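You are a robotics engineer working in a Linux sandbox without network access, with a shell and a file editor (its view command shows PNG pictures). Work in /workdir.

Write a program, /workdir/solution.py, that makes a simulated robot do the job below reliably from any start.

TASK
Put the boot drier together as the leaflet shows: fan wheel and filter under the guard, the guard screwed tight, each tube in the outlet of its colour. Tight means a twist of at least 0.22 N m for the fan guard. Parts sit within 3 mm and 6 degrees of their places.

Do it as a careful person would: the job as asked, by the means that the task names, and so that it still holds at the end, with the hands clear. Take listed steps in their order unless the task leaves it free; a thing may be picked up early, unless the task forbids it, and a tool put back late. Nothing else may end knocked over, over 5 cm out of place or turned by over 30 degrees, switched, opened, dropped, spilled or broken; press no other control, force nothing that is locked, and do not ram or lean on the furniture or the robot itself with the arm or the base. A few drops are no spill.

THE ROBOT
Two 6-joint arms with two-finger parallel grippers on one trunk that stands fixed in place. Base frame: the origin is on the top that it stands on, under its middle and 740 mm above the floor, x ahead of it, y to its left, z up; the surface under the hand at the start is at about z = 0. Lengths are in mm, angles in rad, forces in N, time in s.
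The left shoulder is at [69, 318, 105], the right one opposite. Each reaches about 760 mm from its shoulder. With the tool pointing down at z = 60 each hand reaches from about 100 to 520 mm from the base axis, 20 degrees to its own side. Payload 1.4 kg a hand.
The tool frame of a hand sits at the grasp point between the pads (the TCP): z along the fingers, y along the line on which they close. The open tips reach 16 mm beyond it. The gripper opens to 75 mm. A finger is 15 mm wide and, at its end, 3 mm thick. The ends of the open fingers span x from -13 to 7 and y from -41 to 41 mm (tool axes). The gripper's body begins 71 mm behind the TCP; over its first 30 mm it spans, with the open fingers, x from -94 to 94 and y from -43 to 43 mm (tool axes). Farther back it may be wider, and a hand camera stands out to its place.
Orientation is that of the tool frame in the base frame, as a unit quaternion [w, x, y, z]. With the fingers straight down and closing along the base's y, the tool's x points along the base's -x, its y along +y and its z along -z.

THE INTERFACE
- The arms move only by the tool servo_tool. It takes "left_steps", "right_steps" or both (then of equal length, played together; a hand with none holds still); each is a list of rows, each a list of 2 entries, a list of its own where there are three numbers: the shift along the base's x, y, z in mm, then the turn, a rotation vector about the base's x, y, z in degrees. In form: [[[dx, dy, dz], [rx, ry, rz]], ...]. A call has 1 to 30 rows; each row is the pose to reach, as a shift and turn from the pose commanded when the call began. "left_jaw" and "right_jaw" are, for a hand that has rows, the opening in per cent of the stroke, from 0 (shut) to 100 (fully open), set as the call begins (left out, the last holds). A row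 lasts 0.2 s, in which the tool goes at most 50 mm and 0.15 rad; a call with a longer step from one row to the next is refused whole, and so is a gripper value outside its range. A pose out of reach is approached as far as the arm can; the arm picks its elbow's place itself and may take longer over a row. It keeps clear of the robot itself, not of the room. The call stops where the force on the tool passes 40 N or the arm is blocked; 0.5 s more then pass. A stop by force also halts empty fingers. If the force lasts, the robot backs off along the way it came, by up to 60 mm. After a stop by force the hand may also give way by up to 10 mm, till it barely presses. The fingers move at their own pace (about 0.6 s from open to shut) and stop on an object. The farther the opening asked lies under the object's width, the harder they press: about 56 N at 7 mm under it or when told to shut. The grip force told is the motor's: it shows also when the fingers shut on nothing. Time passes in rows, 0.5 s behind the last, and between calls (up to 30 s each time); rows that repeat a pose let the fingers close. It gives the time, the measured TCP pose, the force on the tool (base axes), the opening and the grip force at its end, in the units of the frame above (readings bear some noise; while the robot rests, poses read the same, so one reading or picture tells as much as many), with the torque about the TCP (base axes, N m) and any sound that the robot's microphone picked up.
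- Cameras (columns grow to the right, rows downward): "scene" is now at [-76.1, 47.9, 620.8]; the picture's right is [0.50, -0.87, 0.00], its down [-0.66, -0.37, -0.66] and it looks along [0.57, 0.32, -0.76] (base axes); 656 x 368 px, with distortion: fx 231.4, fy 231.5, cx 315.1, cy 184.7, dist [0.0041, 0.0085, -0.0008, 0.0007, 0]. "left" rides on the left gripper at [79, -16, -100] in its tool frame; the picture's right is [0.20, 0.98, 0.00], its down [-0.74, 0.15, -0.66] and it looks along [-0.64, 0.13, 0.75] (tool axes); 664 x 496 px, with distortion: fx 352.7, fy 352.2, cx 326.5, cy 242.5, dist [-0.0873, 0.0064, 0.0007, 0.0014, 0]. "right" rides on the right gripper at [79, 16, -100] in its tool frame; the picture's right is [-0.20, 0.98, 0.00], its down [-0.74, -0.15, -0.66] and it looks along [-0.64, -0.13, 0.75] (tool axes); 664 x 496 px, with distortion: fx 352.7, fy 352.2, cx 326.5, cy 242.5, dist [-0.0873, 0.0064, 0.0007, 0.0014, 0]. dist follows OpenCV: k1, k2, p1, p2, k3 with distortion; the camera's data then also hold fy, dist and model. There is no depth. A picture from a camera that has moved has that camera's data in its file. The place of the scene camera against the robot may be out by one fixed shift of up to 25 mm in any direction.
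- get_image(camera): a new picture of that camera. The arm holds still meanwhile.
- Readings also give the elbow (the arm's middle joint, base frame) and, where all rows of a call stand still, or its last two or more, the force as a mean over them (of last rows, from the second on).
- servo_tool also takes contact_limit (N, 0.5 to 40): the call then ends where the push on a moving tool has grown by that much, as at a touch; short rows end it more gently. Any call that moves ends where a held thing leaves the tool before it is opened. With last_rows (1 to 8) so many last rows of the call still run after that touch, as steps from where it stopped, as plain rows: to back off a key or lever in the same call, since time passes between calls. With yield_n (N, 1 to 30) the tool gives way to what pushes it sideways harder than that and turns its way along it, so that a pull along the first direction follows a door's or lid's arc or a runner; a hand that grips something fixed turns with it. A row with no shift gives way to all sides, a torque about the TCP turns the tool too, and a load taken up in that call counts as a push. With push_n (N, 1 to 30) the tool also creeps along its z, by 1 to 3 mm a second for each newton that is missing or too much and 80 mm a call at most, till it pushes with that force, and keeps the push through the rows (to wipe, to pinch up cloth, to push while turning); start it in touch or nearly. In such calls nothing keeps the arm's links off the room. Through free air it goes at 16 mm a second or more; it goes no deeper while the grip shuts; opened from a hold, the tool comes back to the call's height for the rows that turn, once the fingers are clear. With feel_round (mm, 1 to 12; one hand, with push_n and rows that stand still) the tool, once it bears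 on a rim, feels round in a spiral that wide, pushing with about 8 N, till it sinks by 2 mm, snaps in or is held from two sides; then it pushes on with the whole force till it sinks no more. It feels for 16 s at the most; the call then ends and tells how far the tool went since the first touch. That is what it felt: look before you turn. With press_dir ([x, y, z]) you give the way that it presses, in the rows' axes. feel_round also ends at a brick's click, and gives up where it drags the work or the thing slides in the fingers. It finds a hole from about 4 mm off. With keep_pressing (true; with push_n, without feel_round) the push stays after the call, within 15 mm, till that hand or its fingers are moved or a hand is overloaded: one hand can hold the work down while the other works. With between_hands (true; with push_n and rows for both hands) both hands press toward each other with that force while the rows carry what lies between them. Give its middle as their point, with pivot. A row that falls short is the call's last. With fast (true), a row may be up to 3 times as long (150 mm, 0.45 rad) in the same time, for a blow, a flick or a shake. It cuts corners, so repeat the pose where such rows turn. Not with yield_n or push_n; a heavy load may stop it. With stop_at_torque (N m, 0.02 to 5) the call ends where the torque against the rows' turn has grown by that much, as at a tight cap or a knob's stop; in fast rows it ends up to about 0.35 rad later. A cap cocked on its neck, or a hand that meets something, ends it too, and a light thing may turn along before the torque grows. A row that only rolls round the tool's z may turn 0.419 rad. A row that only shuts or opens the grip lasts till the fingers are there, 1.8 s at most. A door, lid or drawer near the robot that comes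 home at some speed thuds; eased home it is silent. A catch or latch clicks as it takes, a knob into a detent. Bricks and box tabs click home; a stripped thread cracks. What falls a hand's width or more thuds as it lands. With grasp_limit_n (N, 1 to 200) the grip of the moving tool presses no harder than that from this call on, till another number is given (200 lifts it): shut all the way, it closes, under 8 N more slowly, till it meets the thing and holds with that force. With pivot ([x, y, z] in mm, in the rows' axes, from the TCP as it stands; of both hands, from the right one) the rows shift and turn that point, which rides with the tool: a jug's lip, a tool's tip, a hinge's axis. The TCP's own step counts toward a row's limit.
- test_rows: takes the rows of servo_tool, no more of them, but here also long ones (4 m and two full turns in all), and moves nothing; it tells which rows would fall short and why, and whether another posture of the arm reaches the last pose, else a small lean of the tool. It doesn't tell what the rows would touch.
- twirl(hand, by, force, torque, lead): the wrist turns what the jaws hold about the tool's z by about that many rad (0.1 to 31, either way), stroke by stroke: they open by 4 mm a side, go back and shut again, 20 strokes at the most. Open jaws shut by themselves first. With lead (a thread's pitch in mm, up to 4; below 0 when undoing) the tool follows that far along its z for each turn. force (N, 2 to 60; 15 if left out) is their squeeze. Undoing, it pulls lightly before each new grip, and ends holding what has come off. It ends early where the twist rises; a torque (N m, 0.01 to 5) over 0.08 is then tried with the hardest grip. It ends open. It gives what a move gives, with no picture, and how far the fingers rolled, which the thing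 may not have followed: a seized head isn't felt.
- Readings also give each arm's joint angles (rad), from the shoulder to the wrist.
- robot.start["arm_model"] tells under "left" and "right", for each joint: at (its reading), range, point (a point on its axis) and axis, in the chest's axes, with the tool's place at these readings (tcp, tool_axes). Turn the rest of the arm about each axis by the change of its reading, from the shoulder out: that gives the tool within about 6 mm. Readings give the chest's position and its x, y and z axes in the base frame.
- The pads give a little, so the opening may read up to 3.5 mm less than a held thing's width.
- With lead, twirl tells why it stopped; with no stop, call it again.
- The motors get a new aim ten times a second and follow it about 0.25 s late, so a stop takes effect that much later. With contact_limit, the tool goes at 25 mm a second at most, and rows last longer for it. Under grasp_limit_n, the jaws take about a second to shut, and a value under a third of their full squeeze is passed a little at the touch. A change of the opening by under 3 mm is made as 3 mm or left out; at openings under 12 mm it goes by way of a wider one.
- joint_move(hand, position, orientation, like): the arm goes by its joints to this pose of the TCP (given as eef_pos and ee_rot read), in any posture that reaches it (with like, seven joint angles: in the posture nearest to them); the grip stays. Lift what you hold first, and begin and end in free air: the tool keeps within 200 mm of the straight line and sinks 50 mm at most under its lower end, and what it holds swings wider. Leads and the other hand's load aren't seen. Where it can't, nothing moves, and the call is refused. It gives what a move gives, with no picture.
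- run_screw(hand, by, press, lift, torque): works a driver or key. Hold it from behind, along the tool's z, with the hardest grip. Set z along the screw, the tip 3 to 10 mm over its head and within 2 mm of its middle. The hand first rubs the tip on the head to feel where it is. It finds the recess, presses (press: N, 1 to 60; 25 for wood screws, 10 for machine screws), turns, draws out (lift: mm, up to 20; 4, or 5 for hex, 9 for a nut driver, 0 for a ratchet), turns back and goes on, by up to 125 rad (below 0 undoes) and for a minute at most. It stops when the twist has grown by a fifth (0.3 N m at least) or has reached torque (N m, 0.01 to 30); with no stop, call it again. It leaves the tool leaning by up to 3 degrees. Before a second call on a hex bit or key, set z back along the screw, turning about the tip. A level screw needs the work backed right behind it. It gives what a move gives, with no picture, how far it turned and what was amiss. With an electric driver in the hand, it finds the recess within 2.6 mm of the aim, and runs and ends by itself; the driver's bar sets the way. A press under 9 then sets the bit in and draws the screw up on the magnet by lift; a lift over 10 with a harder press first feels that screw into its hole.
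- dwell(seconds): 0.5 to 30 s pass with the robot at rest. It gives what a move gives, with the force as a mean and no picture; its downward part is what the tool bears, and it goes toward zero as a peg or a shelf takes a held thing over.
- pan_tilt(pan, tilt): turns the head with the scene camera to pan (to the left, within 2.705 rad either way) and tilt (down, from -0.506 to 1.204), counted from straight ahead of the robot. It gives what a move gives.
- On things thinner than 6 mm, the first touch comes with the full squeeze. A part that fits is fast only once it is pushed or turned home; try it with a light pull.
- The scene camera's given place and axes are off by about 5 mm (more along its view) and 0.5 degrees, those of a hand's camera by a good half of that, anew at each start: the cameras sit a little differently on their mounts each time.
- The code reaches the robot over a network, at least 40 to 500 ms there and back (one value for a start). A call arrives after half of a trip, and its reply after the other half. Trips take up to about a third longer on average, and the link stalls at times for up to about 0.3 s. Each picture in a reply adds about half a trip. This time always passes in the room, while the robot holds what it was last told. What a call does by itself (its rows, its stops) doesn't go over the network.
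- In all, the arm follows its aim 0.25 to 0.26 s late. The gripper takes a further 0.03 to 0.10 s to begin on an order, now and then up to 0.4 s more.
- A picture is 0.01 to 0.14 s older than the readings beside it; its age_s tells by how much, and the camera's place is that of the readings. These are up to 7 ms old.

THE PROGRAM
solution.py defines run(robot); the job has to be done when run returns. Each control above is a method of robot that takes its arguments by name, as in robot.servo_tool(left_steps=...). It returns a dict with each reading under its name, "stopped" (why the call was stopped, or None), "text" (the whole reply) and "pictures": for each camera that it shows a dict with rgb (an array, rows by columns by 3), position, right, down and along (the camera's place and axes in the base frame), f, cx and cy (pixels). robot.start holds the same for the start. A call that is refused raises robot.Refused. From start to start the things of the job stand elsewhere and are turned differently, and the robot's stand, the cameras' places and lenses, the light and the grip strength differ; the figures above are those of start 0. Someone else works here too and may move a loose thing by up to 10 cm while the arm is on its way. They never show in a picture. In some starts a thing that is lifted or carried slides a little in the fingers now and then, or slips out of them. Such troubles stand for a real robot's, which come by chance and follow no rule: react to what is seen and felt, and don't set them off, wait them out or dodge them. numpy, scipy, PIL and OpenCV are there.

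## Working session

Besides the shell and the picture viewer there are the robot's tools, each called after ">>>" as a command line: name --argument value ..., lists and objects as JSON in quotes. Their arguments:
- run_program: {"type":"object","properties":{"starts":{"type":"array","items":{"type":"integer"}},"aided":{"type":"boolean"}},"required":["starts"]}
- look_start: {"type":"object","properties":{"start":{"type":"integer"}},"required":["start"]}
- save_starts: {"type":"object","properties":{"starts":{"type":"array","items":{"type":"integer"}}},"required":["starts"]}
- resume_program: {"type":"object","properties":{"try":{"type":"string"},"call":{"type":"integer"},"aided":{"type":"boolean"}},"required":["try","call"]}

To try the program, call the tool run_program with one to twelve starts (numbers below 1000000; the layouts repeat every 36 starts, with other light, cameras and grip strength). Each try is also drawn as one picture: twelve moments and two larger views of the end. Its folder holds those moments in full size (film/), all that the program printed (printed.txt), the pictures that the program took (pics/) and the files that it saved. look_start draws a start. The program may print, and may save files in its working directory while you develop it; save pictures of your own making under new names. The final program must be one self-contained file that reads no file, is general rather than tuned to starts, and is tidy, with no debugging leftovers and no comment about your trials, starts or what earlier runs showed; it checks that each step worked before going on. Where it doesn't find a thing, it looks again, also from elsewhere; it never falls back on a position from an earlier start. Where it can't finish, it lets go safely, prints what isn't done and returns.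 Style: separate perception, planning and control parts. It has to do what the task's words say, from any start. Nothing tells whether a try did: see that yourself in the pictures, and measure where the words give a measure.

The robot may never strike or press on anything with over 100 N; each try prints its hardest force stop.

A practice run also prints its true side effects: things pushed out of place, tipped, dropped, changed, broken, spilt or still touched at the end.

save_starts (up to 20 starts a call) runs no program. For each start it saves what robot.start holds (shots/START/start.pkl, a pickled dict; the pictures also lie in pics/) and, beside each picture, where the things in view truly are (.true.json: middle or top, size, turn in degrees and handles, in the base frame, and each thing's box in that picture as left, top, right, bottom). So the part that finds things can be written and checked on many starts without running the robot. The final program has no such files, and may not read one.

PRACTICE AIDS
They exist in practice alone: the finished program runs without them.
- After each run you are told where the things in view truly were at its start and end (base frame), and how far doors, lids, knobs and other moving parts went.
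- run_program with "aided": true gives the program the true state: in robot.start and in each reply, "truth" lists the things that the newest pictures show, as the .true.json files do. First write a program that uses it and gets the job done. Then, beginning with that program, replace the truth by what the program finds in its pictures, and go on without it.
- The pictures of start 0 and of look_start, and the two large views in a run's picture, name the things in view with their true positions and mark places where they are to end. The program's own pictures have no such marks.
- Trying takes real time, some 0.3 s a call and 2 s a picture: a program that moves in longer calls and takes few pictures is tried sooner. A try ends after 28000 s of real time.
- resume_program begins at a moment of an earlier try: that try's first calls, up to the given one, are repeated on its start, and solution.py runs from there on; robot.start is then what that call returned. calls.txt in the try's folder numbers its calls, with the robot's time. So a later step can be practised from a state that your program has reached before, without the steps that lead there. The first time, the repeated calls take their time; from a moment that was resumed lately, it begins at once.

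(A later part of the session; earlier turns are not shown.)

```bash
cd /workdir && cat src/35_track.py src/40_world.py
```

```text
# ======================================================================================
# Perception: fitting the models to a hand camera's picture
# ======================================================================================


def painted_pixels(view, camera, pieces, blockers):
    """The pixels at which the solids should show their colour."""
    eye, points = camera[:3, 3], []
    for solid, frame in pieces:
        facing = (solid.skin_normals * unit(local(frame, eye) - solid.skin)).sum(1) > 0.25
        points.append(apply(frame, solid.skin[facing & solid.painted]))
    points = np.vstack(points)
    points = thinned(points[view.shows(view.project(points, camera))], 90)
    return view.project(points[unhidden(points, eye, blockers)], camera)


def thinned(rows, most):
    if len(rows) <= most:
        return rows
    return rows[np.sort(np.random.default_rng(0).choice(len(rows), most, replace=False))]


def colour_groups(thing):
    """The solids of a thing that are sought together, as lists of pieces."""
    pieces = thing.pieces()
    if thing.kind is BASE:
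        return [[piece] for piece in pieces if piece[0].colour in HUES]
    return [pieces]


class Fit:
    """Fits a camera's pose and the poses of some things to one picture.

    The unknowns are six steps for the camera and six for each thing; prior is their covariance.
    """

    EDGE_CONTRAST = 0.035

    def __init__(self, view, things, prior, others=()):
        self.view, self.things, self.prior, self.others = view, things, prior, list(others)
        self.pull = np.zeros(len(prior))
        self.information = np.zeros_like(prior)
        self.quality = {}

    @property
    def steps(self):
        return (self.prior @ self.pull).reshape(-1, 6)

    @property
    def camera(self):
        return nudged(self.view.frame, self.steps[0])

    def frame(self, thing):
        return nudged(thing.frame, self.steps[1 + self.things.index(thing)])

    def blockers(self, without=None):
        return self.others + [piece for thing in self.things if thing is not without
                              for piece in thing.pieces(self.frame(thing))]

    def run(self):
        """Fits, and returns the things that were seen where the fit puts them."""
        things = list(self.things)
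        sightings = [sighting for thing in things for sighting in self._sightings(thing)]
        for _ in range(3):
            self.pull[:] = 0
            rough = [s for s in sightings if s[0] in things]
            for softness in (40, 16, 8, 4):
                self._solve([self._sighting_rows(*s[:3], softness) for s in rough])
            for reach in (6, 5, 4, 3, 2, 2):
                self._solve([self._edge_rows(thing, reach) for thing in things])
            self.quality.update({thing: self._quality(thing) for thing in things})
            good = [thing for thing in things if self.certainty(thing) >= 1]
            if len(good) == len(things):
                return good
            things = good
        self.pull[:], self.information[:] = 0, 0
        return []

    def certainty(self, thing):
        """1 or more if the thing shows well enough; dark things lose contour on the dark deck."""
        edges, colour = self.quality[thing]
        if thing.kind.colour == "dark":
            return min(edges / 0.4, colour / 0.4)
        return edges / (0.85 - min(colour, 0.3))

    def _slopes(self, thing, points, normals):
        """How far the points move along their picture normals with each unknown."""
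        camera, index = self.camera, 6 + 6 * self.things.index(thing)
        moved = self.view.project(points[:, None] + 0.05 * np.eye(3), camera)
        slope = ((moved - self.view.project(points, camera)[:, None]) * normals[:, None]).sum(2) / 0.05
        rows = np.zeros((len(points), len(self.prior)))
        rows[:, :6] = -np.c_[slope, np.cross(points - camera[:3, 3], slope)]
        rows[:, index:index + 6] = np.c_[slope, np.cross(points - self.frame(thing)[:3, 3], slope)]
        return rows

    def _sightings(self, thing):
        """Where the thing shows roughly, as (thing, point on it, pixel)."""
        if thing.kind is WHEEL:
            spins = [thing.frame @ pose(rot_z(angle * DEG)) for angle in range(0, 60, 10)]
            thing.frame = max(spins, key=lambda frame: self._slide(thing, thing.pieces(frame))[0])
        slides = [self._slide(thing, pieces) for pieces in colour_groups(thing)]
        return [(thing, local(thing.frame, point), pixel) for merit, point, pixel in slides if merit]

    def _slide(self, thing, pieces):
        """Slides an outline over the picture: (merit, its middle, pixel where that fits best)."""
        view, blockers = self.view, self.blockers(without=thing) + pieces
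        outline = Outline(view, view.frame, pieces, blockers)
        inner = painted_pixels(view, view.frame, pieces, blockers)
        if outline.share < 0.3 or len(inner) < 5:
            return 0.0, None, None
        point = outline.points.mean(0)
        slopes = self._slopes(thing, np.array([point, point]), np.eye(2))
        doubt = slopes @ self.prior @ slopes.T + np.eye(2)
        reach = np.clip(3.2 * np.sqrt(np.diag(doubt)), 3, 90)
        xs, ys = (np.arange(-r, r + 0.1, max(1.0, r / 30)) for r in reach)
        shifts = np.stack(np.meshgrid(xs, ys), -1).reshape(-1, 1, 2)
        edge = thinned(np.c_[outline.pixels, outline.normals], 120)
        colour = sample(view.likeness(pieces[0][0].colour), inner + shifts).mean(1)
        merit = (view.edginess(edge[:, :2] + shifts, edge[:, 2:]).mean(1) + colour
                 - 0.015 * (shifts @ np.linalg.inv(doubt) * shifts).sum((1, 2)))
        best = merit.argmax()
        return merit[best] * (colour[best] > 0.3), point, view.project(point) + shifts[best, 0]

    def _sighting_rows(self, thing, point, pixel, softness):
        point = apply(self.frame(thing), point)
        miss = pixel - self.view.project(point, self.camera)
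        weight = 1 / (1 + (miss @ miss) / softness ** 2) / 2.0 ** 2
        return self._slopes(thing, np.array([point, point]), np.eye(2)), miss, np.full(2, weight)

    def _edge_rows(self, thing, reach):
        outline = Outline(self.view, self.camera, thing.pieces(self.frame(thing)), self.blockers())
        count = len(outline.points)
        if count < 8:
            return np.zeros((0, len(self.prior))), np.zeros(0), np.zeros(0)
        miss, contrast = self.view.edges_near(outline.pixels, outline.normals, reach)
        worth = min(1.0, (80 if thing.kind is BASE else 30) / count) / 0.6 ** 2
        weight = worth * ramp(contrast - self.EDGE_CONTRAST, 0.04) / (1 + (3 * miss / reach) ** 2)
        return self._slopes(thing, outline.points, outline.normals), miss, weight

    def _solve(self, blocks):
        self.information[:] = 0
        drive = np.zeros(len(self.prior))
        for rows, miss, weight in blocks:
            self.information += rows.T @ (rows * weight[:, None])
            drive += rows.T @ (weight * miss)
        self.pull = np.linalg.solve(self.information @ self.prior + np.eye(len(drive)),
                                    drive + self.information @ self.steps.ravel())

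    def _quality(self, thing):
        """The shares of the thing's contour and of its colour that the picture shows."""
        view, camera, blockers = self.view, self.camera, self.blockers()
        pieces = thing.pieces(self.frame(thing))
        outline = Outline(view, camera, pieces, blockers)
        if len(outline.points) < 12:
            return np.zeros(2)
        miss, contrast = view.edges_near(outline.pixels, outline.normals, 2.5)
        edges = np.mean((abs(miss) < 1.2) & (contrast > self.EDGE_CONTRAST))
        colours = []
        for solid, frame in pieces if thing.kind is BASE else pieces[:1]:
            inner = painted_pixels(view, camera, [(solid, frame)], blockers) if solid.colour else []
            if len(inner) >= 3:
                colours.append(sample(view.likeness(solid.colour), inner[None]).mean())
        return np.array([edges, np.mean(colours or [0])])


class Belief:
    """One covariance over the errors of the arms, of the scene camera and of the things."""

    def __init__(self):
        self.slots, self.covariance = {}, np.zeros((0, 0))

    def enter(self, item, spreads, source=None, slopes=None):
        """Starts an item afresh; with slopes, it also shares the errors of source."""
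        if item not in self.slots:
            self.slots[item] = len(self.covariance) + np.arange(len(spreads))
            self.covariance = np.pad(self.covariance, (0, len(spreads)))
        slot, mapping = self.slots[item], np.eye(len(self.covariance))
        mapping[slot] = 0
        if source is not None:
            mapping[np.ix_(slot, self.slots[source])] = slopes
        self.covariance = mapping @ self.covariance @ mapping.T
        self.covariance[slot, slot] += np.square(spreads)

    def loosen(self, things, spreads):
        """Allows for the things having moved, as one body, about the first one."""
        slopes = np.zeros((len(self.covariance), 6))
        for thing in things:
            slopes[self.slots[thing]] = carried_along(thing.foot - things[0].foot) * spreads
        self.covariance += slopes @ slopes.T

    def update(self, view, arm, q, things, others):
        """Corrects everything by a hand camera's picture; returns the things seen in it."""
        self._forget_leftover(arm, q)
        view.frame = arm.camera(q)
        mapping = np.zeros((6 + 6 * len(things), len(self.covariance)))
        mapping[:6, self.slots[arm]] = arm.camera_slopes(q)
        for k, thing in enumerate(things):
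            mapping[6 + 6 * k:12 + 6 * k, self.slots[thing]] = np.eye(6)
        shared = self.covariance @ mapping.T
        fit = Fit(view, things, mapping @ shared, others)
        seen = fit.run()
        gain = np.linalg.solve(fit.information @ fit.prior + np.eye(len(mapping)), fit.information)
        self.covariance -= shared @ (gain + gain.T) / 2 @ shared.T
        steps = shared @ fit.pull
        for item, slot in self.slots.items():
            item.nudge(steps[slot])
        view.frame = arm.camera(q)
        view.fit = fit  # DEV
        return seen

    def _forget_leftover(self, arm, q):
        kept = np.exp(-length(q - arm.last_posture) / 1.0 - 0.03)
        slot, arm.last_posture = self.slots[arm][arm.LEFTOVER], q
        arm.errors[arm.LEFTOVER] *= kept
        self.covariance[slot] *= kept
        self.covariance[:, slot] *= kept
        self.covariance[slot, slot] += (1 - kept ** 2) * arm.SPREAD[arm.LEFTOVER] ** 2


def carried_along(lever):
    """How a point at this lever follows the small steps of the body that it is on."""
    slopes = np.eye(6)
    slopes[:3, 3:] = np.cross(np.eye(3), lever).T
    return slopes


def find_camera_mount(views, told_mount, width):
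    """Where a hand camera truly sits on its gripper, from the fingertips in its pictures."""
    pieces = finger_pieces(FINGERTIPS, pose(), width)

    def contour(mount):
        outline = Outline(views[0], mount, pieces, [])
        keep = outline.points[:, 2] > -14
        return outline.points[keep], outline.pixels[keep], outline.normals[keep]

    points, _, normals = contour(told_mount)
    shifts = np.array(list(itertools.product(np.arange(-8, 8.1, 0.6), repeat=3)))
    pixels = views[0].project(points - shifts[:, None], told_mount)
    merit = sum(view.edginess(pixels, normals).mean(1) for view in views)
    mount = shifted(told_mount, shifts[merit.argmax()])
    for reach in (4, 3, 3, 2, 2):
        points, pixels, normals = contour(mount)
        moved = views[0].project(points[:, None] - 0.05 * np.eye(3), mount)
        slopes = np.tile(((moved - pixels[:, None]) * normals[:, None]).sum(2) / 0.05, (len(views), 1))
        miss, contrast = np.hstack([view.edges_near(pixels, normals, reach) for view in views])
        weight = (contrast > 0.1) / (1 + (4 * miss / reach) ** 2)
        mount = shifted(mount, np.linalg.solve(slopes.T @ (slopes * weight[:, None]) + 0.05 * np.eye(3),
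                                               slopes.T @ (weight * miss)))
    return mount


# ======================================================================================
# Perception: what is known about the room
# ======================================================================================


class HeadError:
    """How far the scene camera is off its told pose."""

    SPREAD = np.repeat([14.0, 0.7 * DEG], 3)

    def __init__(self):
        self.step = np.zeros(6)

    def nudge(self, step):
        self.step += step


class Load:
    """A thing in the hand; in_tool is its pose in the tool's frame."""

    def __init__(self, thing, in_tool, width):
        self.thing, self.in_tool, self.as_taken, self.width = thing, in_tool, in_tool, width

    @property
    def foot(self):
        return self.in_tool[:3, 3]

    def tool_for(self, foot, axis, rotation):
        """The tool pose nearest to a rotation that gives the load this foot and axis."""
        rot = turn_between(rotation @ self.in_tool[:3, 2], axis) @ rotation
        return pose(rot, foot - rot @ self.foot)


class World:
    """The things and the arms, as the pictures so far have shown them."""

    WANTED = (BASE, LEAFLET, TUBE_BOARD, NOZZLE_HOLDER, WHEEL, FILTER, POT, POT, GUARD)
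    ON_CARRIER = np.array([0.7, 0.7, 0.3, 1.2 * DEG, 1.2 * DEG, 0])
    SIGHT = 430.0

    def __init__(self, arms, postures):
        self.arms, self.postures = arms, postures
        self.things, self.load, self.seen_closely = [], None, set()
        self.head, self.belief = HeadError(), Belief()
        for item in (self.head, *arms.values()):
            self.belief.enter(item, item.SPREAD)

    def all_of(self, kind):
        return [thing for thing in self.things if thing.kind is kind]

    @property
    def base(self):
        return self.all_of(BASE)[0]

    def unfound(self):
        return [kind for k, kind in enumerate(self.WANTED)
                if len(self.all_of(kind)) <= self.WANTED[:k].count(kind)]

    def family(self, thing):
        """The thing and all that it carries."""
        return [thing] + [member for other in self.things if other.carrier is thing
                          for member in self.family(other)]

    def doubt(self, thing):
        """The margin to keep from a thing for not knowing its place well."""
        if thing in self.seen_closely:
            return 0.0
        return 10.0 if self.seen_closely else 25.0

    def arm_pieces(self, hand, width=75.0):
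        arm, q = self.arms[hand], self.postures[hand]
        return link_pieces(hand, q) + hand_pieces(arm.tool(q), width, arm.mount)

    def scene_view(self, picture):
        view = View(picture)
        view.frame = nudged(view.told, self.head.step)
        for solid, frame in self.arm_pieces("left") + self.arm_pieces("right"):
            view.cover(apply(frame, solid.corners), 3)
        for solid in MOUNTINGS:
            view.cover(solid.corners, 6)
        view.balance(view.project(TABLE_POINTS))
        return view

    def hand_view(self, picture, hand, width):
        view, arm = View(picture, shaded=True), self.arms[hand]
        q = self.postures[hand] = solve_joints(hand, view.told @ inverse(arm.told_mount))
        view.frame = arm.camera(q)
        for solid, frame in gripper_pieces(arm.tool(q), width):
            view.cover(apply(frame, solid.corners), 4)
        view.balance(view.project(TABLE_POINTS))
        return view

    def survey(self, view):
        """Enters what a scene picture shows of the things that have not been found yet."""
        view.cover_things(self.things)
        for kind in self.unfound():
            if kind is BASE:
                rests, near, within = turned(pose()), np.zeros(2), 900
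            elif not self.things:
                return
            elif kind is LEAFLET:
                rests, near, within = turned(pose(self.base.frame[:3, :3]), range(-40, 41, 8)), self.base.foot, 500
            else:
                rests, near, within = turned(pose()) if kind in RACKED else [pose()], self.base.foot, 550
            finds = Pattern(kind, RACKED.get(kind, ())).search(view, rests, near, within)
            if finds and finds[0][0] > 0.42:
                thing = Thing(kind, finds[0][1])
                self._enter_from_scene(thing, view)
                for item, at in RACKED.get(kind, ()):
                    self.enter_on(Thing(item, thing.frame @ pose(at=at), thing), self.ON_CARRIER)
                view.cover_things(self.family(thing))

    def _enter_from_scene(self, thing, view):
        camera, pixel = view.frame, view.project(thing.middle)
        slopes = np.diag([0, 0, 0, 0, 0, 1.0])
        for k, step in enumerate(1e-3 * np.eye(6)):
            slopes[:3, k] = (view.on_level(pixel, thing.middle[2], nudged(camera, step))
                             - view.on_level(pixel, thing.middle[2]))[0] / 1e-3
        self.things.append(thing)
        own = 8.0 if thing.kind is LEAFLET else 5.0
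        self.belief.enter(thing, [own, own, 0.1, 0.001, 0.001, 3 * DEG], self.head, slopes)

    def enter_on(self, thing, spreads):
        """Enters a thing that sits on its carrier and so shares the errors of that."""
        if thing not in self.things:
            self.things.append(thing)
        self.belief.enter(thing, spreads, thing.carrier, carried_along(thing.foot - thing.carrier.foot))

    def jolt(self, thing, shift):
        """Allows for the thing having slid on the table, with its carrier and its cargo."""
        while thing.carrier:
            thing = thing.carrier
        self.belief.loosen(self.family(thing), np.array([shift, shift, 0, 0, 0, shift / 150]))

    def observe(self, view, hand):
        """Corrects the arm and the things by a hand camera's picture; returns the things seen."""
        arm, q = self.arms[hand], self.postures[hand]
        others = self.load.thing.pieces(arm.tool(q) @ self.load.in_tool) if self.load else []
        blockers = others + [piece for thing in self.things for piece in thing.pieces()]
        expected = []
        for thing in self.things:
            if (thing.kind.tracked and length(thing.middle - view.frame[:3, 3]) < self.SIGHT
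                    and Outline(view, view.frame, thing.pieces(), blockers).share
                    > (0.08 if thing.kind is BASE else 0.3)):
                expected.append(thing)
            else:
                others += thing.pieces()
        for wheel in self.all_of(WHEEL):
            if wheel in expected:
                self.belief.loosen([wheel], np.r_[0, 0, 0, 5 * DEG * abs(wheel.axis)])
        seen = self.belief.update(view, arm, q, expected, others)
        self.seen_closely.update(seen, (thing.carrier for thing in seen if thing.carrier))
        return seen

    def measure_load(self, view, hand):
        """Finds how the load sits in the fingers; False if the picture does not show it there."""
        load, tool = self.load, self.arms[hand].tool(self.postures[hand])
        thing, best = load.thing, 0.0
        for slack in (1, 4, 10):
            thing.frame = tool @ load.as_taken
            spreads = np.array([0.4 * slack, 0.5, 0.4 * slack, 1 * DEG, 2 * DEG * slack, 1 * DEG])
            slopes = (carried_along(thing.foot - apply(tool, 8 * UP))
                      @ np.kron(np.eye(2), tool[:3, :3]) * spreads)
            slopes = np.c_[slopes, np.kron(np.diag([1.5, 5 * DEG]), thing.axis[:, None])]
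            fit = Fit(view, [thing], np.pad(slopes @ slopes.T, (6, 0)))
            if fit.run() and fit.quality[thing][0] > best + 0.05:
                best, load.in_tool = fit.quality[thing][0], inverse(tool) @ fit.frame(thing)
                if slack > 1:
                    load.as_taken = load.in_tool
            note("    slack", slack, fit.quality[thing].round(2).tolist())  # DEV
            if best > 0.9:
                break
        return best > 0

    def forget(self, thing):
        """Takes a part whose place is no longer known out of the room."""
        if thing in self.things:
            self.things.remove(thing)
        thing.carrier = None

    def sightings(self, view, thing, within):
        """Where a part may lie on the table in a picture, as (merit, frame), the likeliest first."""
        view.cover_things(other for other in self.things if other.kind.colour == thing.kind.colour)
        pattern = Pattern(thing.kind)
        finds = [find for rest in thing.kind.rests
                 for find in pattern.search(view, [rest] if abs(rest[2, 2]) > 0.99 else turned(rest),
                                            thing.middle, within)]
        return sorted((find for find in finds if find[0] > 0.3), key=lambda find: -find[0])

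    def seek(self, view, thing):
        """Enters a forgotten part again if a hand camera's picture shows it."""
        others = [piece for other in self.things for piece in other.pieces()]
        spreads = np.array([3, 3, 0.5, 1.5 * DEG, 1.5 * DEG, 6 * DEG])
        fits = []
        for _, frame in self.sightings(view, thing, 600)[:6]:
            guess = Thing(thing.kind, frame)
            fit = Fit(view, [guess], np.diag(np.r_[np.zeros(6), spreads] ** 2), others)
            if fit.run():
                fits.append((fit.quality[guess] @ (1, 0.5), fit.frame(guess)))
            note("    guess", _, frame[:3, 3], frame[:3, 2], fit.quality[guess].round(2).tolist())  # DEV
        if fits:
            thing.frame = max(fits, key=lambda entry: entry[0])[1]
            self.things.append(thing)
            self.belief.enter(thing, spreads)
        return bool(fits)


def squared_up(in_tool):
    """A round thing's pose in the tool's frame once the pads have shut on it."""
    axis = in_tool[:3, 2]
    return pose(turn_between(axis, unit(axis * [1, 0, 1])) @ in_tool[:3, :3], in_tool[:3, 3] * [1, 0, 1])


TABLE_POINTS = np.array(list(itertools.product(range(0, 620, 12), range(-520, 520, 12), [0.0])))
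```

```bash
cd /workdir && cat src/50_plan.py src/60_control.py
```

```text
# ======================================================================================
# Planning
# ======================================================================================


class Seat:
    """Where a part belongs on its host.

    free, mouth and home are heights of the part's foot: clear of the host, where it can get
    stuck on a rim, and once it is in. cant is the lean with which it finds the mouth best
    (below 0 for a part that goes over the rim), and play how far the host gives way sideways.
    """

    def __init__(self, kind, host, at, free, mouth, home, cant, play=0.0):
        self.kind, self.host, self.at, self.part = kind, host, at, None
        self.free, self.mouth, self.home, self.cant, self.play = free, mouth, home, cant, play

    def frame(self, height):
        return self.host.frame @ pose(at=(*self.at, height))

    def offset(self, point):
        """Where a point is from the foot's home."""
        return local(self.frame(self.home), point)

    def holds(self, part):
        """Whether the part is in the seat; a guard may still be up on its thread."""
        offset, slack = self.offset(part.foot), 4.5 if part.kind is GUARD else 2.5
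        return length(offset[:2]) < 2.5 and offset[2] < slack and lean(part.frame) < 4.5 * DEG


class Grasp:
    """How a part is taken; in_part is the tool's pose in the part's frame."""

    def __init__(self, part, in_part, width, cost):
        self.part, self.in_part, self.width, self.cost = part, in_part, width, cost

    @property
    def tool(self):
        return self.part.frame @ self.in_part


class Entry:
    """How a load goes into its seat.

    It lands canted and short of the middle, with its low edge in the mouth, and is drawn along
    way, so that the rim centres it. Then it is set upright.
    """

    HOVER = 9.0

    def __init__(self, seat, load, rotation, way, cant):
        self.seat, self.load, self.rotation, self.way, self.cant = seat, load, rotation, way, cant
        self.lead = -4.5 if cant else 0.0

    def tool(self, along, height, canted):
        frame = self.seat.frame(height)
        axis = unit(frame[:3, 2] + np.tan(self.cant * canted) * self.way)
        return self.load.tool_for(frame[:3, 3] + along * self.way, axis, self.rotation)

    def above(self, gap):
        return self.tool(self.lead, self.seat.free + gap, 1)

    def sweep(self):
        """The rows from above the seat into its mouth, as (tool pose, force)."""
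        free, mouth, play, side = self.seat.free, self.seat.mouth, self.seat.play, bool(self.cant)
        return self._rows((self.lead, free + 4, 1, 0, 0), [
            (3 + int(free - mouth) // 3, (self.lead, mouth, 1, 0, 2.0)), (7, (play, mouth, 1, side, 2.0)),
            (4, (play, mouth, 1, 3 * side, 2.0)), (5, (play, mouth - 2, 0, 2 * side, 2.5)),
            (3, (0, mouth - 3, 0, 0, 3))])

    def press(self, height, force):
        """The rows that press the load home from a height and ease off again."""
        home = self.seat.home
        return self._rows((0, height, 0, 0, 3), [
            (1 + int(abs(height - home)) // 3, (0, home, 0, 0, 3)), (3, (0, home, 0, 0, force)),
            (2, (0, home, 0, 0, force)), (3, (0, home, 0, 0, 1))])

    def _rows(self, start, legs):
        """A state holds along, height, canted, and the force along the way and downward."""
        states = [start]
        for count, state in legs:
            states += list(np.linspace(states[-1], state, count + 1)[1:])
        return [(self.tool(*state[:3]), state[3] * self.way - state[4] * UP) for state in states[1:]]


def opening_for(width):
    return min(width + 18.0, 75.0)


def backed_off(tool, by):
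    return shifted(tool, by * unit(UP - 2 * tool[:3, 2]))


def free_lift(part):
    """How far a part has to rise to come free."""
    return 24.0 if part.carrier else 15.0


class Planner:
    """Postures, routes and grasps for one arm that keep clear of all that is known."""

    JOINT_MARGIN, LEAST_ELBOW = 0.05, 0.45
    BULK_MARGIN, ROUTE_CLEARANCE = 3.0, 14.0

    def __init__(self, world, hand):
        self.world, self.hand, self.arm = world, hand, world.arms[hand]

    def allowed(self, q):
        return q is not None and q[2] > self.LEAST_ELBOW and self._room(q).min() > self.JOINT_MARGIN

    @staticmethod
    def _room(q):
        return np.minimum(q - JOINT_LOW, JOINT_HIGH - q)

    def posture(self, tool):
        """The joint readings for a true tool pose, or None if the arm cannot take it."""
        q = self.arm.joints(tool)
        return q if self.allowed(q) else None

    def posture_near(self, tool):
        """Like posture, but with the hand leant about its TCP as far as the arm needs that."""
        across = compass(bearing(self.hand, tool[:3, 3]) - np.pi / 2)
        for degrees in sorted(range(-21, 70, 3), key=abs):
            q = self.posture(nudged(tool, np.r_[0, 0, 0, degrees * DEG * across]))
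            if q is not None:
                return q
        return None

    def strain(self, q):
        """How awkward a posture is."""
        if not self.allowed(q):
            return np.inf
        return (0.3 * abs(q[5]) + 0.3 * abs(q[4]) + 3 * np.maximum(0.25 - self._room(q), 0).sum()
                + 2 * max(0.75 - q[2], 0) + 3 * max(-0.4 - q[1], 0))

    def clearance(self, q, width, load=None, ignoring=()):
        """The least distance of the arm and its load from the room, up to 30 mm."""
        tool = self.arm.tool(q)
        pieces = hand_pieces(tool, width, self.arm.mount) + link_pieces(self.hand, q)[1:]
        clouds = [apply(frame, solid.cloud) for solid, frame in pieces]
        margins = [0.0 if solid in FINGERTIPS else self.BULK_MARGIN for solid, _ in pieces]
        if load:
            clouds.append(apply(tool @ load.in_tool, load.thing.kind.skin[::3]))
            margins.append(0.0)
        points, margins = np.vstack(clouds), np.repeat(margins, [len(cloud) for cloud in clouds])
        least = min(30.0, (points[:, 2] - margins).min(), 4 * self._own_clearance(q, width))
        solids, frames, doubts = zip(*self._obstacles(ignoring))
        middles = np.array([apply(frame, solid.middle) for solid, frame in zip(solids, frames)])
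        gaps = cdist(middles, points) - np.array([[s.extent + d] for s, d in zip(solids, doubts)])
        for k in np.flatnonzero(gaps.min(1) < least + self.BULK_MARGIN):
            near = gaps[k] < 30 + self.BULK_MARGIN
            distances = solids[k].distance(local(frames[k], points[near]))
            least = min(least, (distances - margins[near]).min() - doubts[k])
        return least

    def _own_clearance(self, q, width):
        """How far the hand is from where the robot would halt it in front of the arm's own foot."""
        pieces = hand_pieces(forward(self.hand, q), width, self.arm.told_mount)
        clouds = [apply(frame, solid.cloud) for solid, frame in pieces]
        margins = np.repeat([2.0 if solid is CAMERA_BODY else 12.0 for solid, _ in pieces],
                            [len(cloud) for cloud in clouds])
        return min((solid.distance(local(frame, np.vstack(clouds))) - margins).min()
                   for solid, frame in link_pieces(self.hand, q)[:2] + [(PLATES[self.hand], pose())])

    def _obstacles(self, ignoring):
        world, other = self.world, HANDS[1 - HANDS.index(self.hand)]
        for thing in world.things:
            if thing not in ignoring:
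                yield from ((solid, frame, world.doubt(thing)) for solid, frame in thing.pieces())
        yield from ((solid, frame, 20.0) for solid, frame in world.arm_pieces(other))
        yield from ((solid, pose(), 5.0) for solid in MOUNTINGS)

    def route(self, start, goal, width):
        """Postures that lead from start to goal, rising as far as needed; None if there are none."""
        ends = [(forward(self.hand, q), self.clearance(q, width, self.world.load)) for q in (start, goal)]
        top = max(tool[2, 3] for tool, _ in ends)
        routes = [[start, goal]] + [
            [start, self._raised(start, top + rise, inward), self._raised(goal, top + rise, inward), goal]
            for inward in (0, 70, 150) for rise in (0, 25, 50, 80, 120, 170, 230)]
        for wanted in (self.ROUTE_CLEARANCE, 5.0):
            for route in routes:
                if all(self._passable(a, b, width, ends, wanted) for a, b in zip(route, route[1:])):
                    return route
        return None

    def _raised(self, q, height, inward):
        tool = forward(self.hand, q)
        for pull in range(inward, inward + 200, 10):
            raised = solve_joints(self.hand, shifted(tool, UP * (height - tool[2, 3]) - pull * compass(q[0])))
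            if raised is not None and raised[2] > self.LEAST_ELBOW:
                raised[1] = max(raised[1], min(q[1], -0.4))
                return raised.clip(JOINT_LOW + self.JOINT_MARGIN, JOINT_HIGH - self.JOINT_MARGIN)
        return q

    def _passable(self, a, b, width, ends, wanted):
        """Whether a leg keeps the wanted clearance, or near the route's ends what those have."""
        for share in spread(travel(self.hand, a, b), 12.0):
            q = a + share * (b - a)
            tool = forward(self.hand, q)
            needed = min(wanted, *(have - 1.5 + 0.12 * length(tool[:3, 3] - end[:3, 3]) for end, have in ends))
            if self.clearance(q, width, self.world.load) < needed:
                return False
        return True

    def viewpoint(self, point, distance, swing=0.0, tilt=15 * DEG, clearance=20.0):
        """A posture near the wished one from which the hand camera sees a point."""
        eye = self.arm.mount[:3, 3]
        sight = unit(np.array([14.0, 0, 18]) - eye)
        options = sorted(itertools.product((0, 30, 60, 100, 150), range(-60, 61, 20), range(-10, 51, 10)),
                         key=lambda option: option[0] / 2 + abs(option[1]) + abs(option[2]))
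        for farther, more_swing, more_tilt in options:
            rot = tool_rotation(bearing(self.hand, point) + swing + more_swing * DEG, tilt + more_tilt * DEG)
            q = self.posture(pose(rot, point - rot @ (eye + sight * (distance + farther))))
            if q is not None and q[1] > -0.45 and self.clearance(q, 75.0, self.world.load) >= clearance:
                return q
        return None

    def grasp(self, part, seat):
        """The easiest way to take the part to the seat, or None."""
        kind, best = part.kind, None
        holds = [(0.3 * rank + abs(tilt - 20) / 60, width,
                  pose(tool_rotation(0, tilt * DEG), UP * height) @ pose(at=-depth * UP))
                 for rank, (height, width, depth) in enumerate(kind.grips)
                 for tilt in range(kind.tilts[0], kind.tilts[1] + 1, 5)]
        for cost, width, hold in sorted(holds, key=lambda entry: entry[0]):
            limit = (best.cost if best else 50) - cost
            pick_cost, pick = self.easiest_spin(part.frame, hold, free_lift(part), opening_for(width),
                                                limit, [part])
            if pick is not None:
                place_cost, place = self.easiest_spin(seat.frame(seat.home), hold, seat.free + 12 - seat.home,
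                                                      width + 5, limit - pick_cost, [part])
                if place is not None:
                    best = Grasp(part, inverse(part.frame) @ pick, width, cost + pick_cost + place_cost)
        return best

    def entry(self, seat, load):
        """The easiest way to put the load into the seat, or None."""
        _, tool = self.easiest_spin(seat.frame(seat.home), inverse(load.in_tool),
                                    seat.free + 4 - seat.home, load.width + 5, 50, least=-3.0)
        if tool is None:
            return None
        ahead = unit(np.cross(tool[:3, 1], UP))
        best, limit = None, np.inf
        for share, (turn, cost) in itertools.product((1, 0.5, 0), ((0, 0), (180, 0.15), (90, 0.5), (270, 0.5))):
            entry = Entry(seat, load, tool[:3, :3], rot_z(turn * DEG) @ ahead, seat.cant * share)
            postures = [self.arm.joints(tool) for tool in (entry.above(entry.HOVER),
                                                           entry.tool(seat.play + 3, seat.mouth - 3, 1))]
            cost += 1.5 * (1 - share) + max(map(self.strain, postures))
            if cost < limit:
                cost += 0.4 * max(6 - self.clearance(postures[1], load.width), 0)
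                if cost < limit:
                    best, limit = entry, cost
        return best

    def turning_range(self, frame, hold):
        """How far a hold can be spun about a frame's z axis, back and ahead, with open fingers."""
        ends = []
        for step in (-8 * DEG, 8 * DEG):
            angle = 0.0
            while abs(angle) < 2.2:
                q = self.posture(frame @ pose(rot_z(angle + step)) @ hold)
                if q is None or self._room(q).min() < 0.12 or self.clearance(q, 75.0) < 3.0:
                    break
                angle += step
            ends.append(angle)
        return ends

    def easiest_spin(self, frame, hold, rise, width, limit, ignoring=(), least=-0.5):
        """Of the tool poses that hold a round part at frame and can rise: the cheapest and its cost."""
        options = []
        for spin in range(0, 360, 10):
            tool = frame @ pose(rot_z(spin * DEG)) @ hold
            rough = solve_joints(self.hand, shifted(tool, -25 * compass(bearing(self.hand, tool[:3, 3]))))
            if rough is not None and self._room(rough).min() > -0.1 and 0.3 * abs(rough[5]) < limit + 0.05:
                low, high = (self.arm.joints(shifted(tool, UP * up)) for up in (0, rise))
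                options.append((max(self.strain(low), self.strain(high)), tool, low))
        best = None
        for cost, tool, q in sorted(options, key=lambda option: option[0]):
            if cost >= limit:
                break
            clearance = self.clearance(q, width, ignoring=ignoring)
            cost += 0.15 * max(8 - clearance, 0)
            if clearance > least and cost < limit:
                limit, best = cost, tool
        return limit, best


def travel(hand, a, b):
    """About how far the hand's farthest-swinging point goes between two postures."""
    tools = [forward(hand, a + share * (b - a)) for share in np.linspace(0, 1, 4)]
    steps = [difference(*pair) for pair in zip(tools, tools[1:])]
    return sum(max(length(step[:3]), 250 * length(step[3:])) for step in steps)


# ======================================================================================
# Control
# ======================================================================================


class Mishap(Exception):
    """A step did not go as planned."""


def read_tool(reply, hand):
    w, x, y, z = reply[hand + "_ee_rot"]
    return pose(Rotation.from_quat([x, y, z, w]).as_matrix(), reply[hand + "_eef_pos"])


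class Hand:
    """Moves one arm. read is the pose that it reports, aim the one that it was last sent to."""

    ROW_TRAVEL, MOST_ROWS = 32.0, 30
    STIFFNESS = np.array([80e3, 80e3, 80e3, 20e3, 15e3, 10e3])  # N mm / rad

    def __init__(self, robot, arm):
        self.robot, self.arm, self.name = robot, arm, arm.hand
        self._take(robot.start)
        self.aim = self.read

    def _take(self, reply):
        self.reply, self.read = reply, read_tool(reply, self.name)
        self.q = solve_joints(self.name, self.read)
        self.width = reply[self.name + "_width"]
        self.twist = reply[self.name + "_torque"][2]

    @property
    def tool(self):
        """Where the tool truly is."""
        return self.arm.tool(self.q)

    def aim_for(self, tool, force=(0, 0, 0), point=(0, 0, 0)):
        """The aim at which the soft joints hold a true tool pose and press at a point of the tool."""
        q = self.arm.joints(tool)
        if q is None:
            raise Mishap("a pose is out of reach")
        frames = np.array(link_frames(self.name, q)[:6])
        levers = np.cross(frames[range(6), :3, JOINT_AXES], apply(tool, point) - frames[:, :3, 3])
        return forward(self.name, (q + levers @ force / self.STIFFNESS).clip(JOINT_LOW + 0.01, JOINT_HIGH - 0.01))

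    def servo(self, aims, width=None, **options):
        """Sends the arm through some poses, one a row."""
        steps = [difference(aim, self.aim) for aim in aims]
        options[self.name + "_steps"] = [[step[:3].tolist(), (step[3:] / DEG).tolist()] for step in steps]
        if width is not None:
            options[self.name + "_jaw"] = float(np.clip(width / 0.75, 0, 100))
        try:
            self._take(self.robot.servo_tool(**options))
        except self.robot.Refused as refusal:
            raise Mishap(f"a move was refused: {refusal}") from None
        stopped = self.reply["stopped"]
        self.aim = self.read if stopped or "out of reach" in self.reply["text"] else aims[-1]
        if stopped:
            raise Mishap(stopped)

    def follow(self, route, width=None):
        """Goes through some postures in free air, easing in and out of each."""
        postures = []
        for a, b in zip(route, route[1:]):
            count = int(travel(self.name, a, b) / self.ROW_TRAVEL) + 3
            pace = np.minimum(np.minimum(np.arange(count), np.arange(count)[::-1]) * 0.4 + 0.3, 1)
            postures += [a + share * (b - a) for share in pace.cumsum() / pace.sum()]
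        for chunk in np.array_split(postures, (len(postures) - 1) // self.MOST_ROWS + 1):
            self.servo([forward(self.name, q) for q in chunk], width)
        self.aim = nudged(self.aim, 0.3 * difference(self.read, self.aim))

    def steer(self, aim, pace, width=None, **options):
        """Moves the aim along a straight line, by pace mm a row."""
        step = difference(aim, self.aim)
        count = min(int(max(length(step[:3]), 250 * length(step[3:])) / pace) + 1, self.MOST_ROWS)
        self.servo([nudged(self.aim, step * (k + 1) / count) for k in range(count)], width, **options)

    def slide(self, tool, pace=15.0, width=None, **options):
        """Goes straight to a true tool pose."""
        self.steer(self.aim_for(tool), pace, width, **options)

    def settle(self, tool, within, point=(0, 0, 0)):
        """Goes to a true tool pose, till a point of the tool is within limits along its axes."""
        if length(apply(tool, point) - apply(self.tool, point)) > 3:
            self.slide(tool)
        for _ in range(3):
            miss = apply(tool, point) - apply(self.tool, point)
            if (abs(miss @ tool[:3, :3]) < within).all():
                break
            self.servo([shifted(self.aim, 0.7 * miss)])

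    def bear(self, rows, point):
        """Goes through true tool poses, pressing at a point of the tool with the force of each."""
        self.servo([self.aim_for(tool, force, point) for tool, force in rows])

    def stir(self, radius):
        """Spirals out to a radius and back, level."""
        radii = np.r_[np.linspace(1.2, radius, 24), np.linspace(radius, 0, 7)[1:]]
        self.servo([shifted(self.aim, r * compass(k * np.pi / 3.5)) for k, r in enumerate(radii)])

    def open(self, width):
        self.servo([self.aim], width)

    def shut(self, force):
        self.servo([self.aim], 0.0, grasp_limit_n=force)
```

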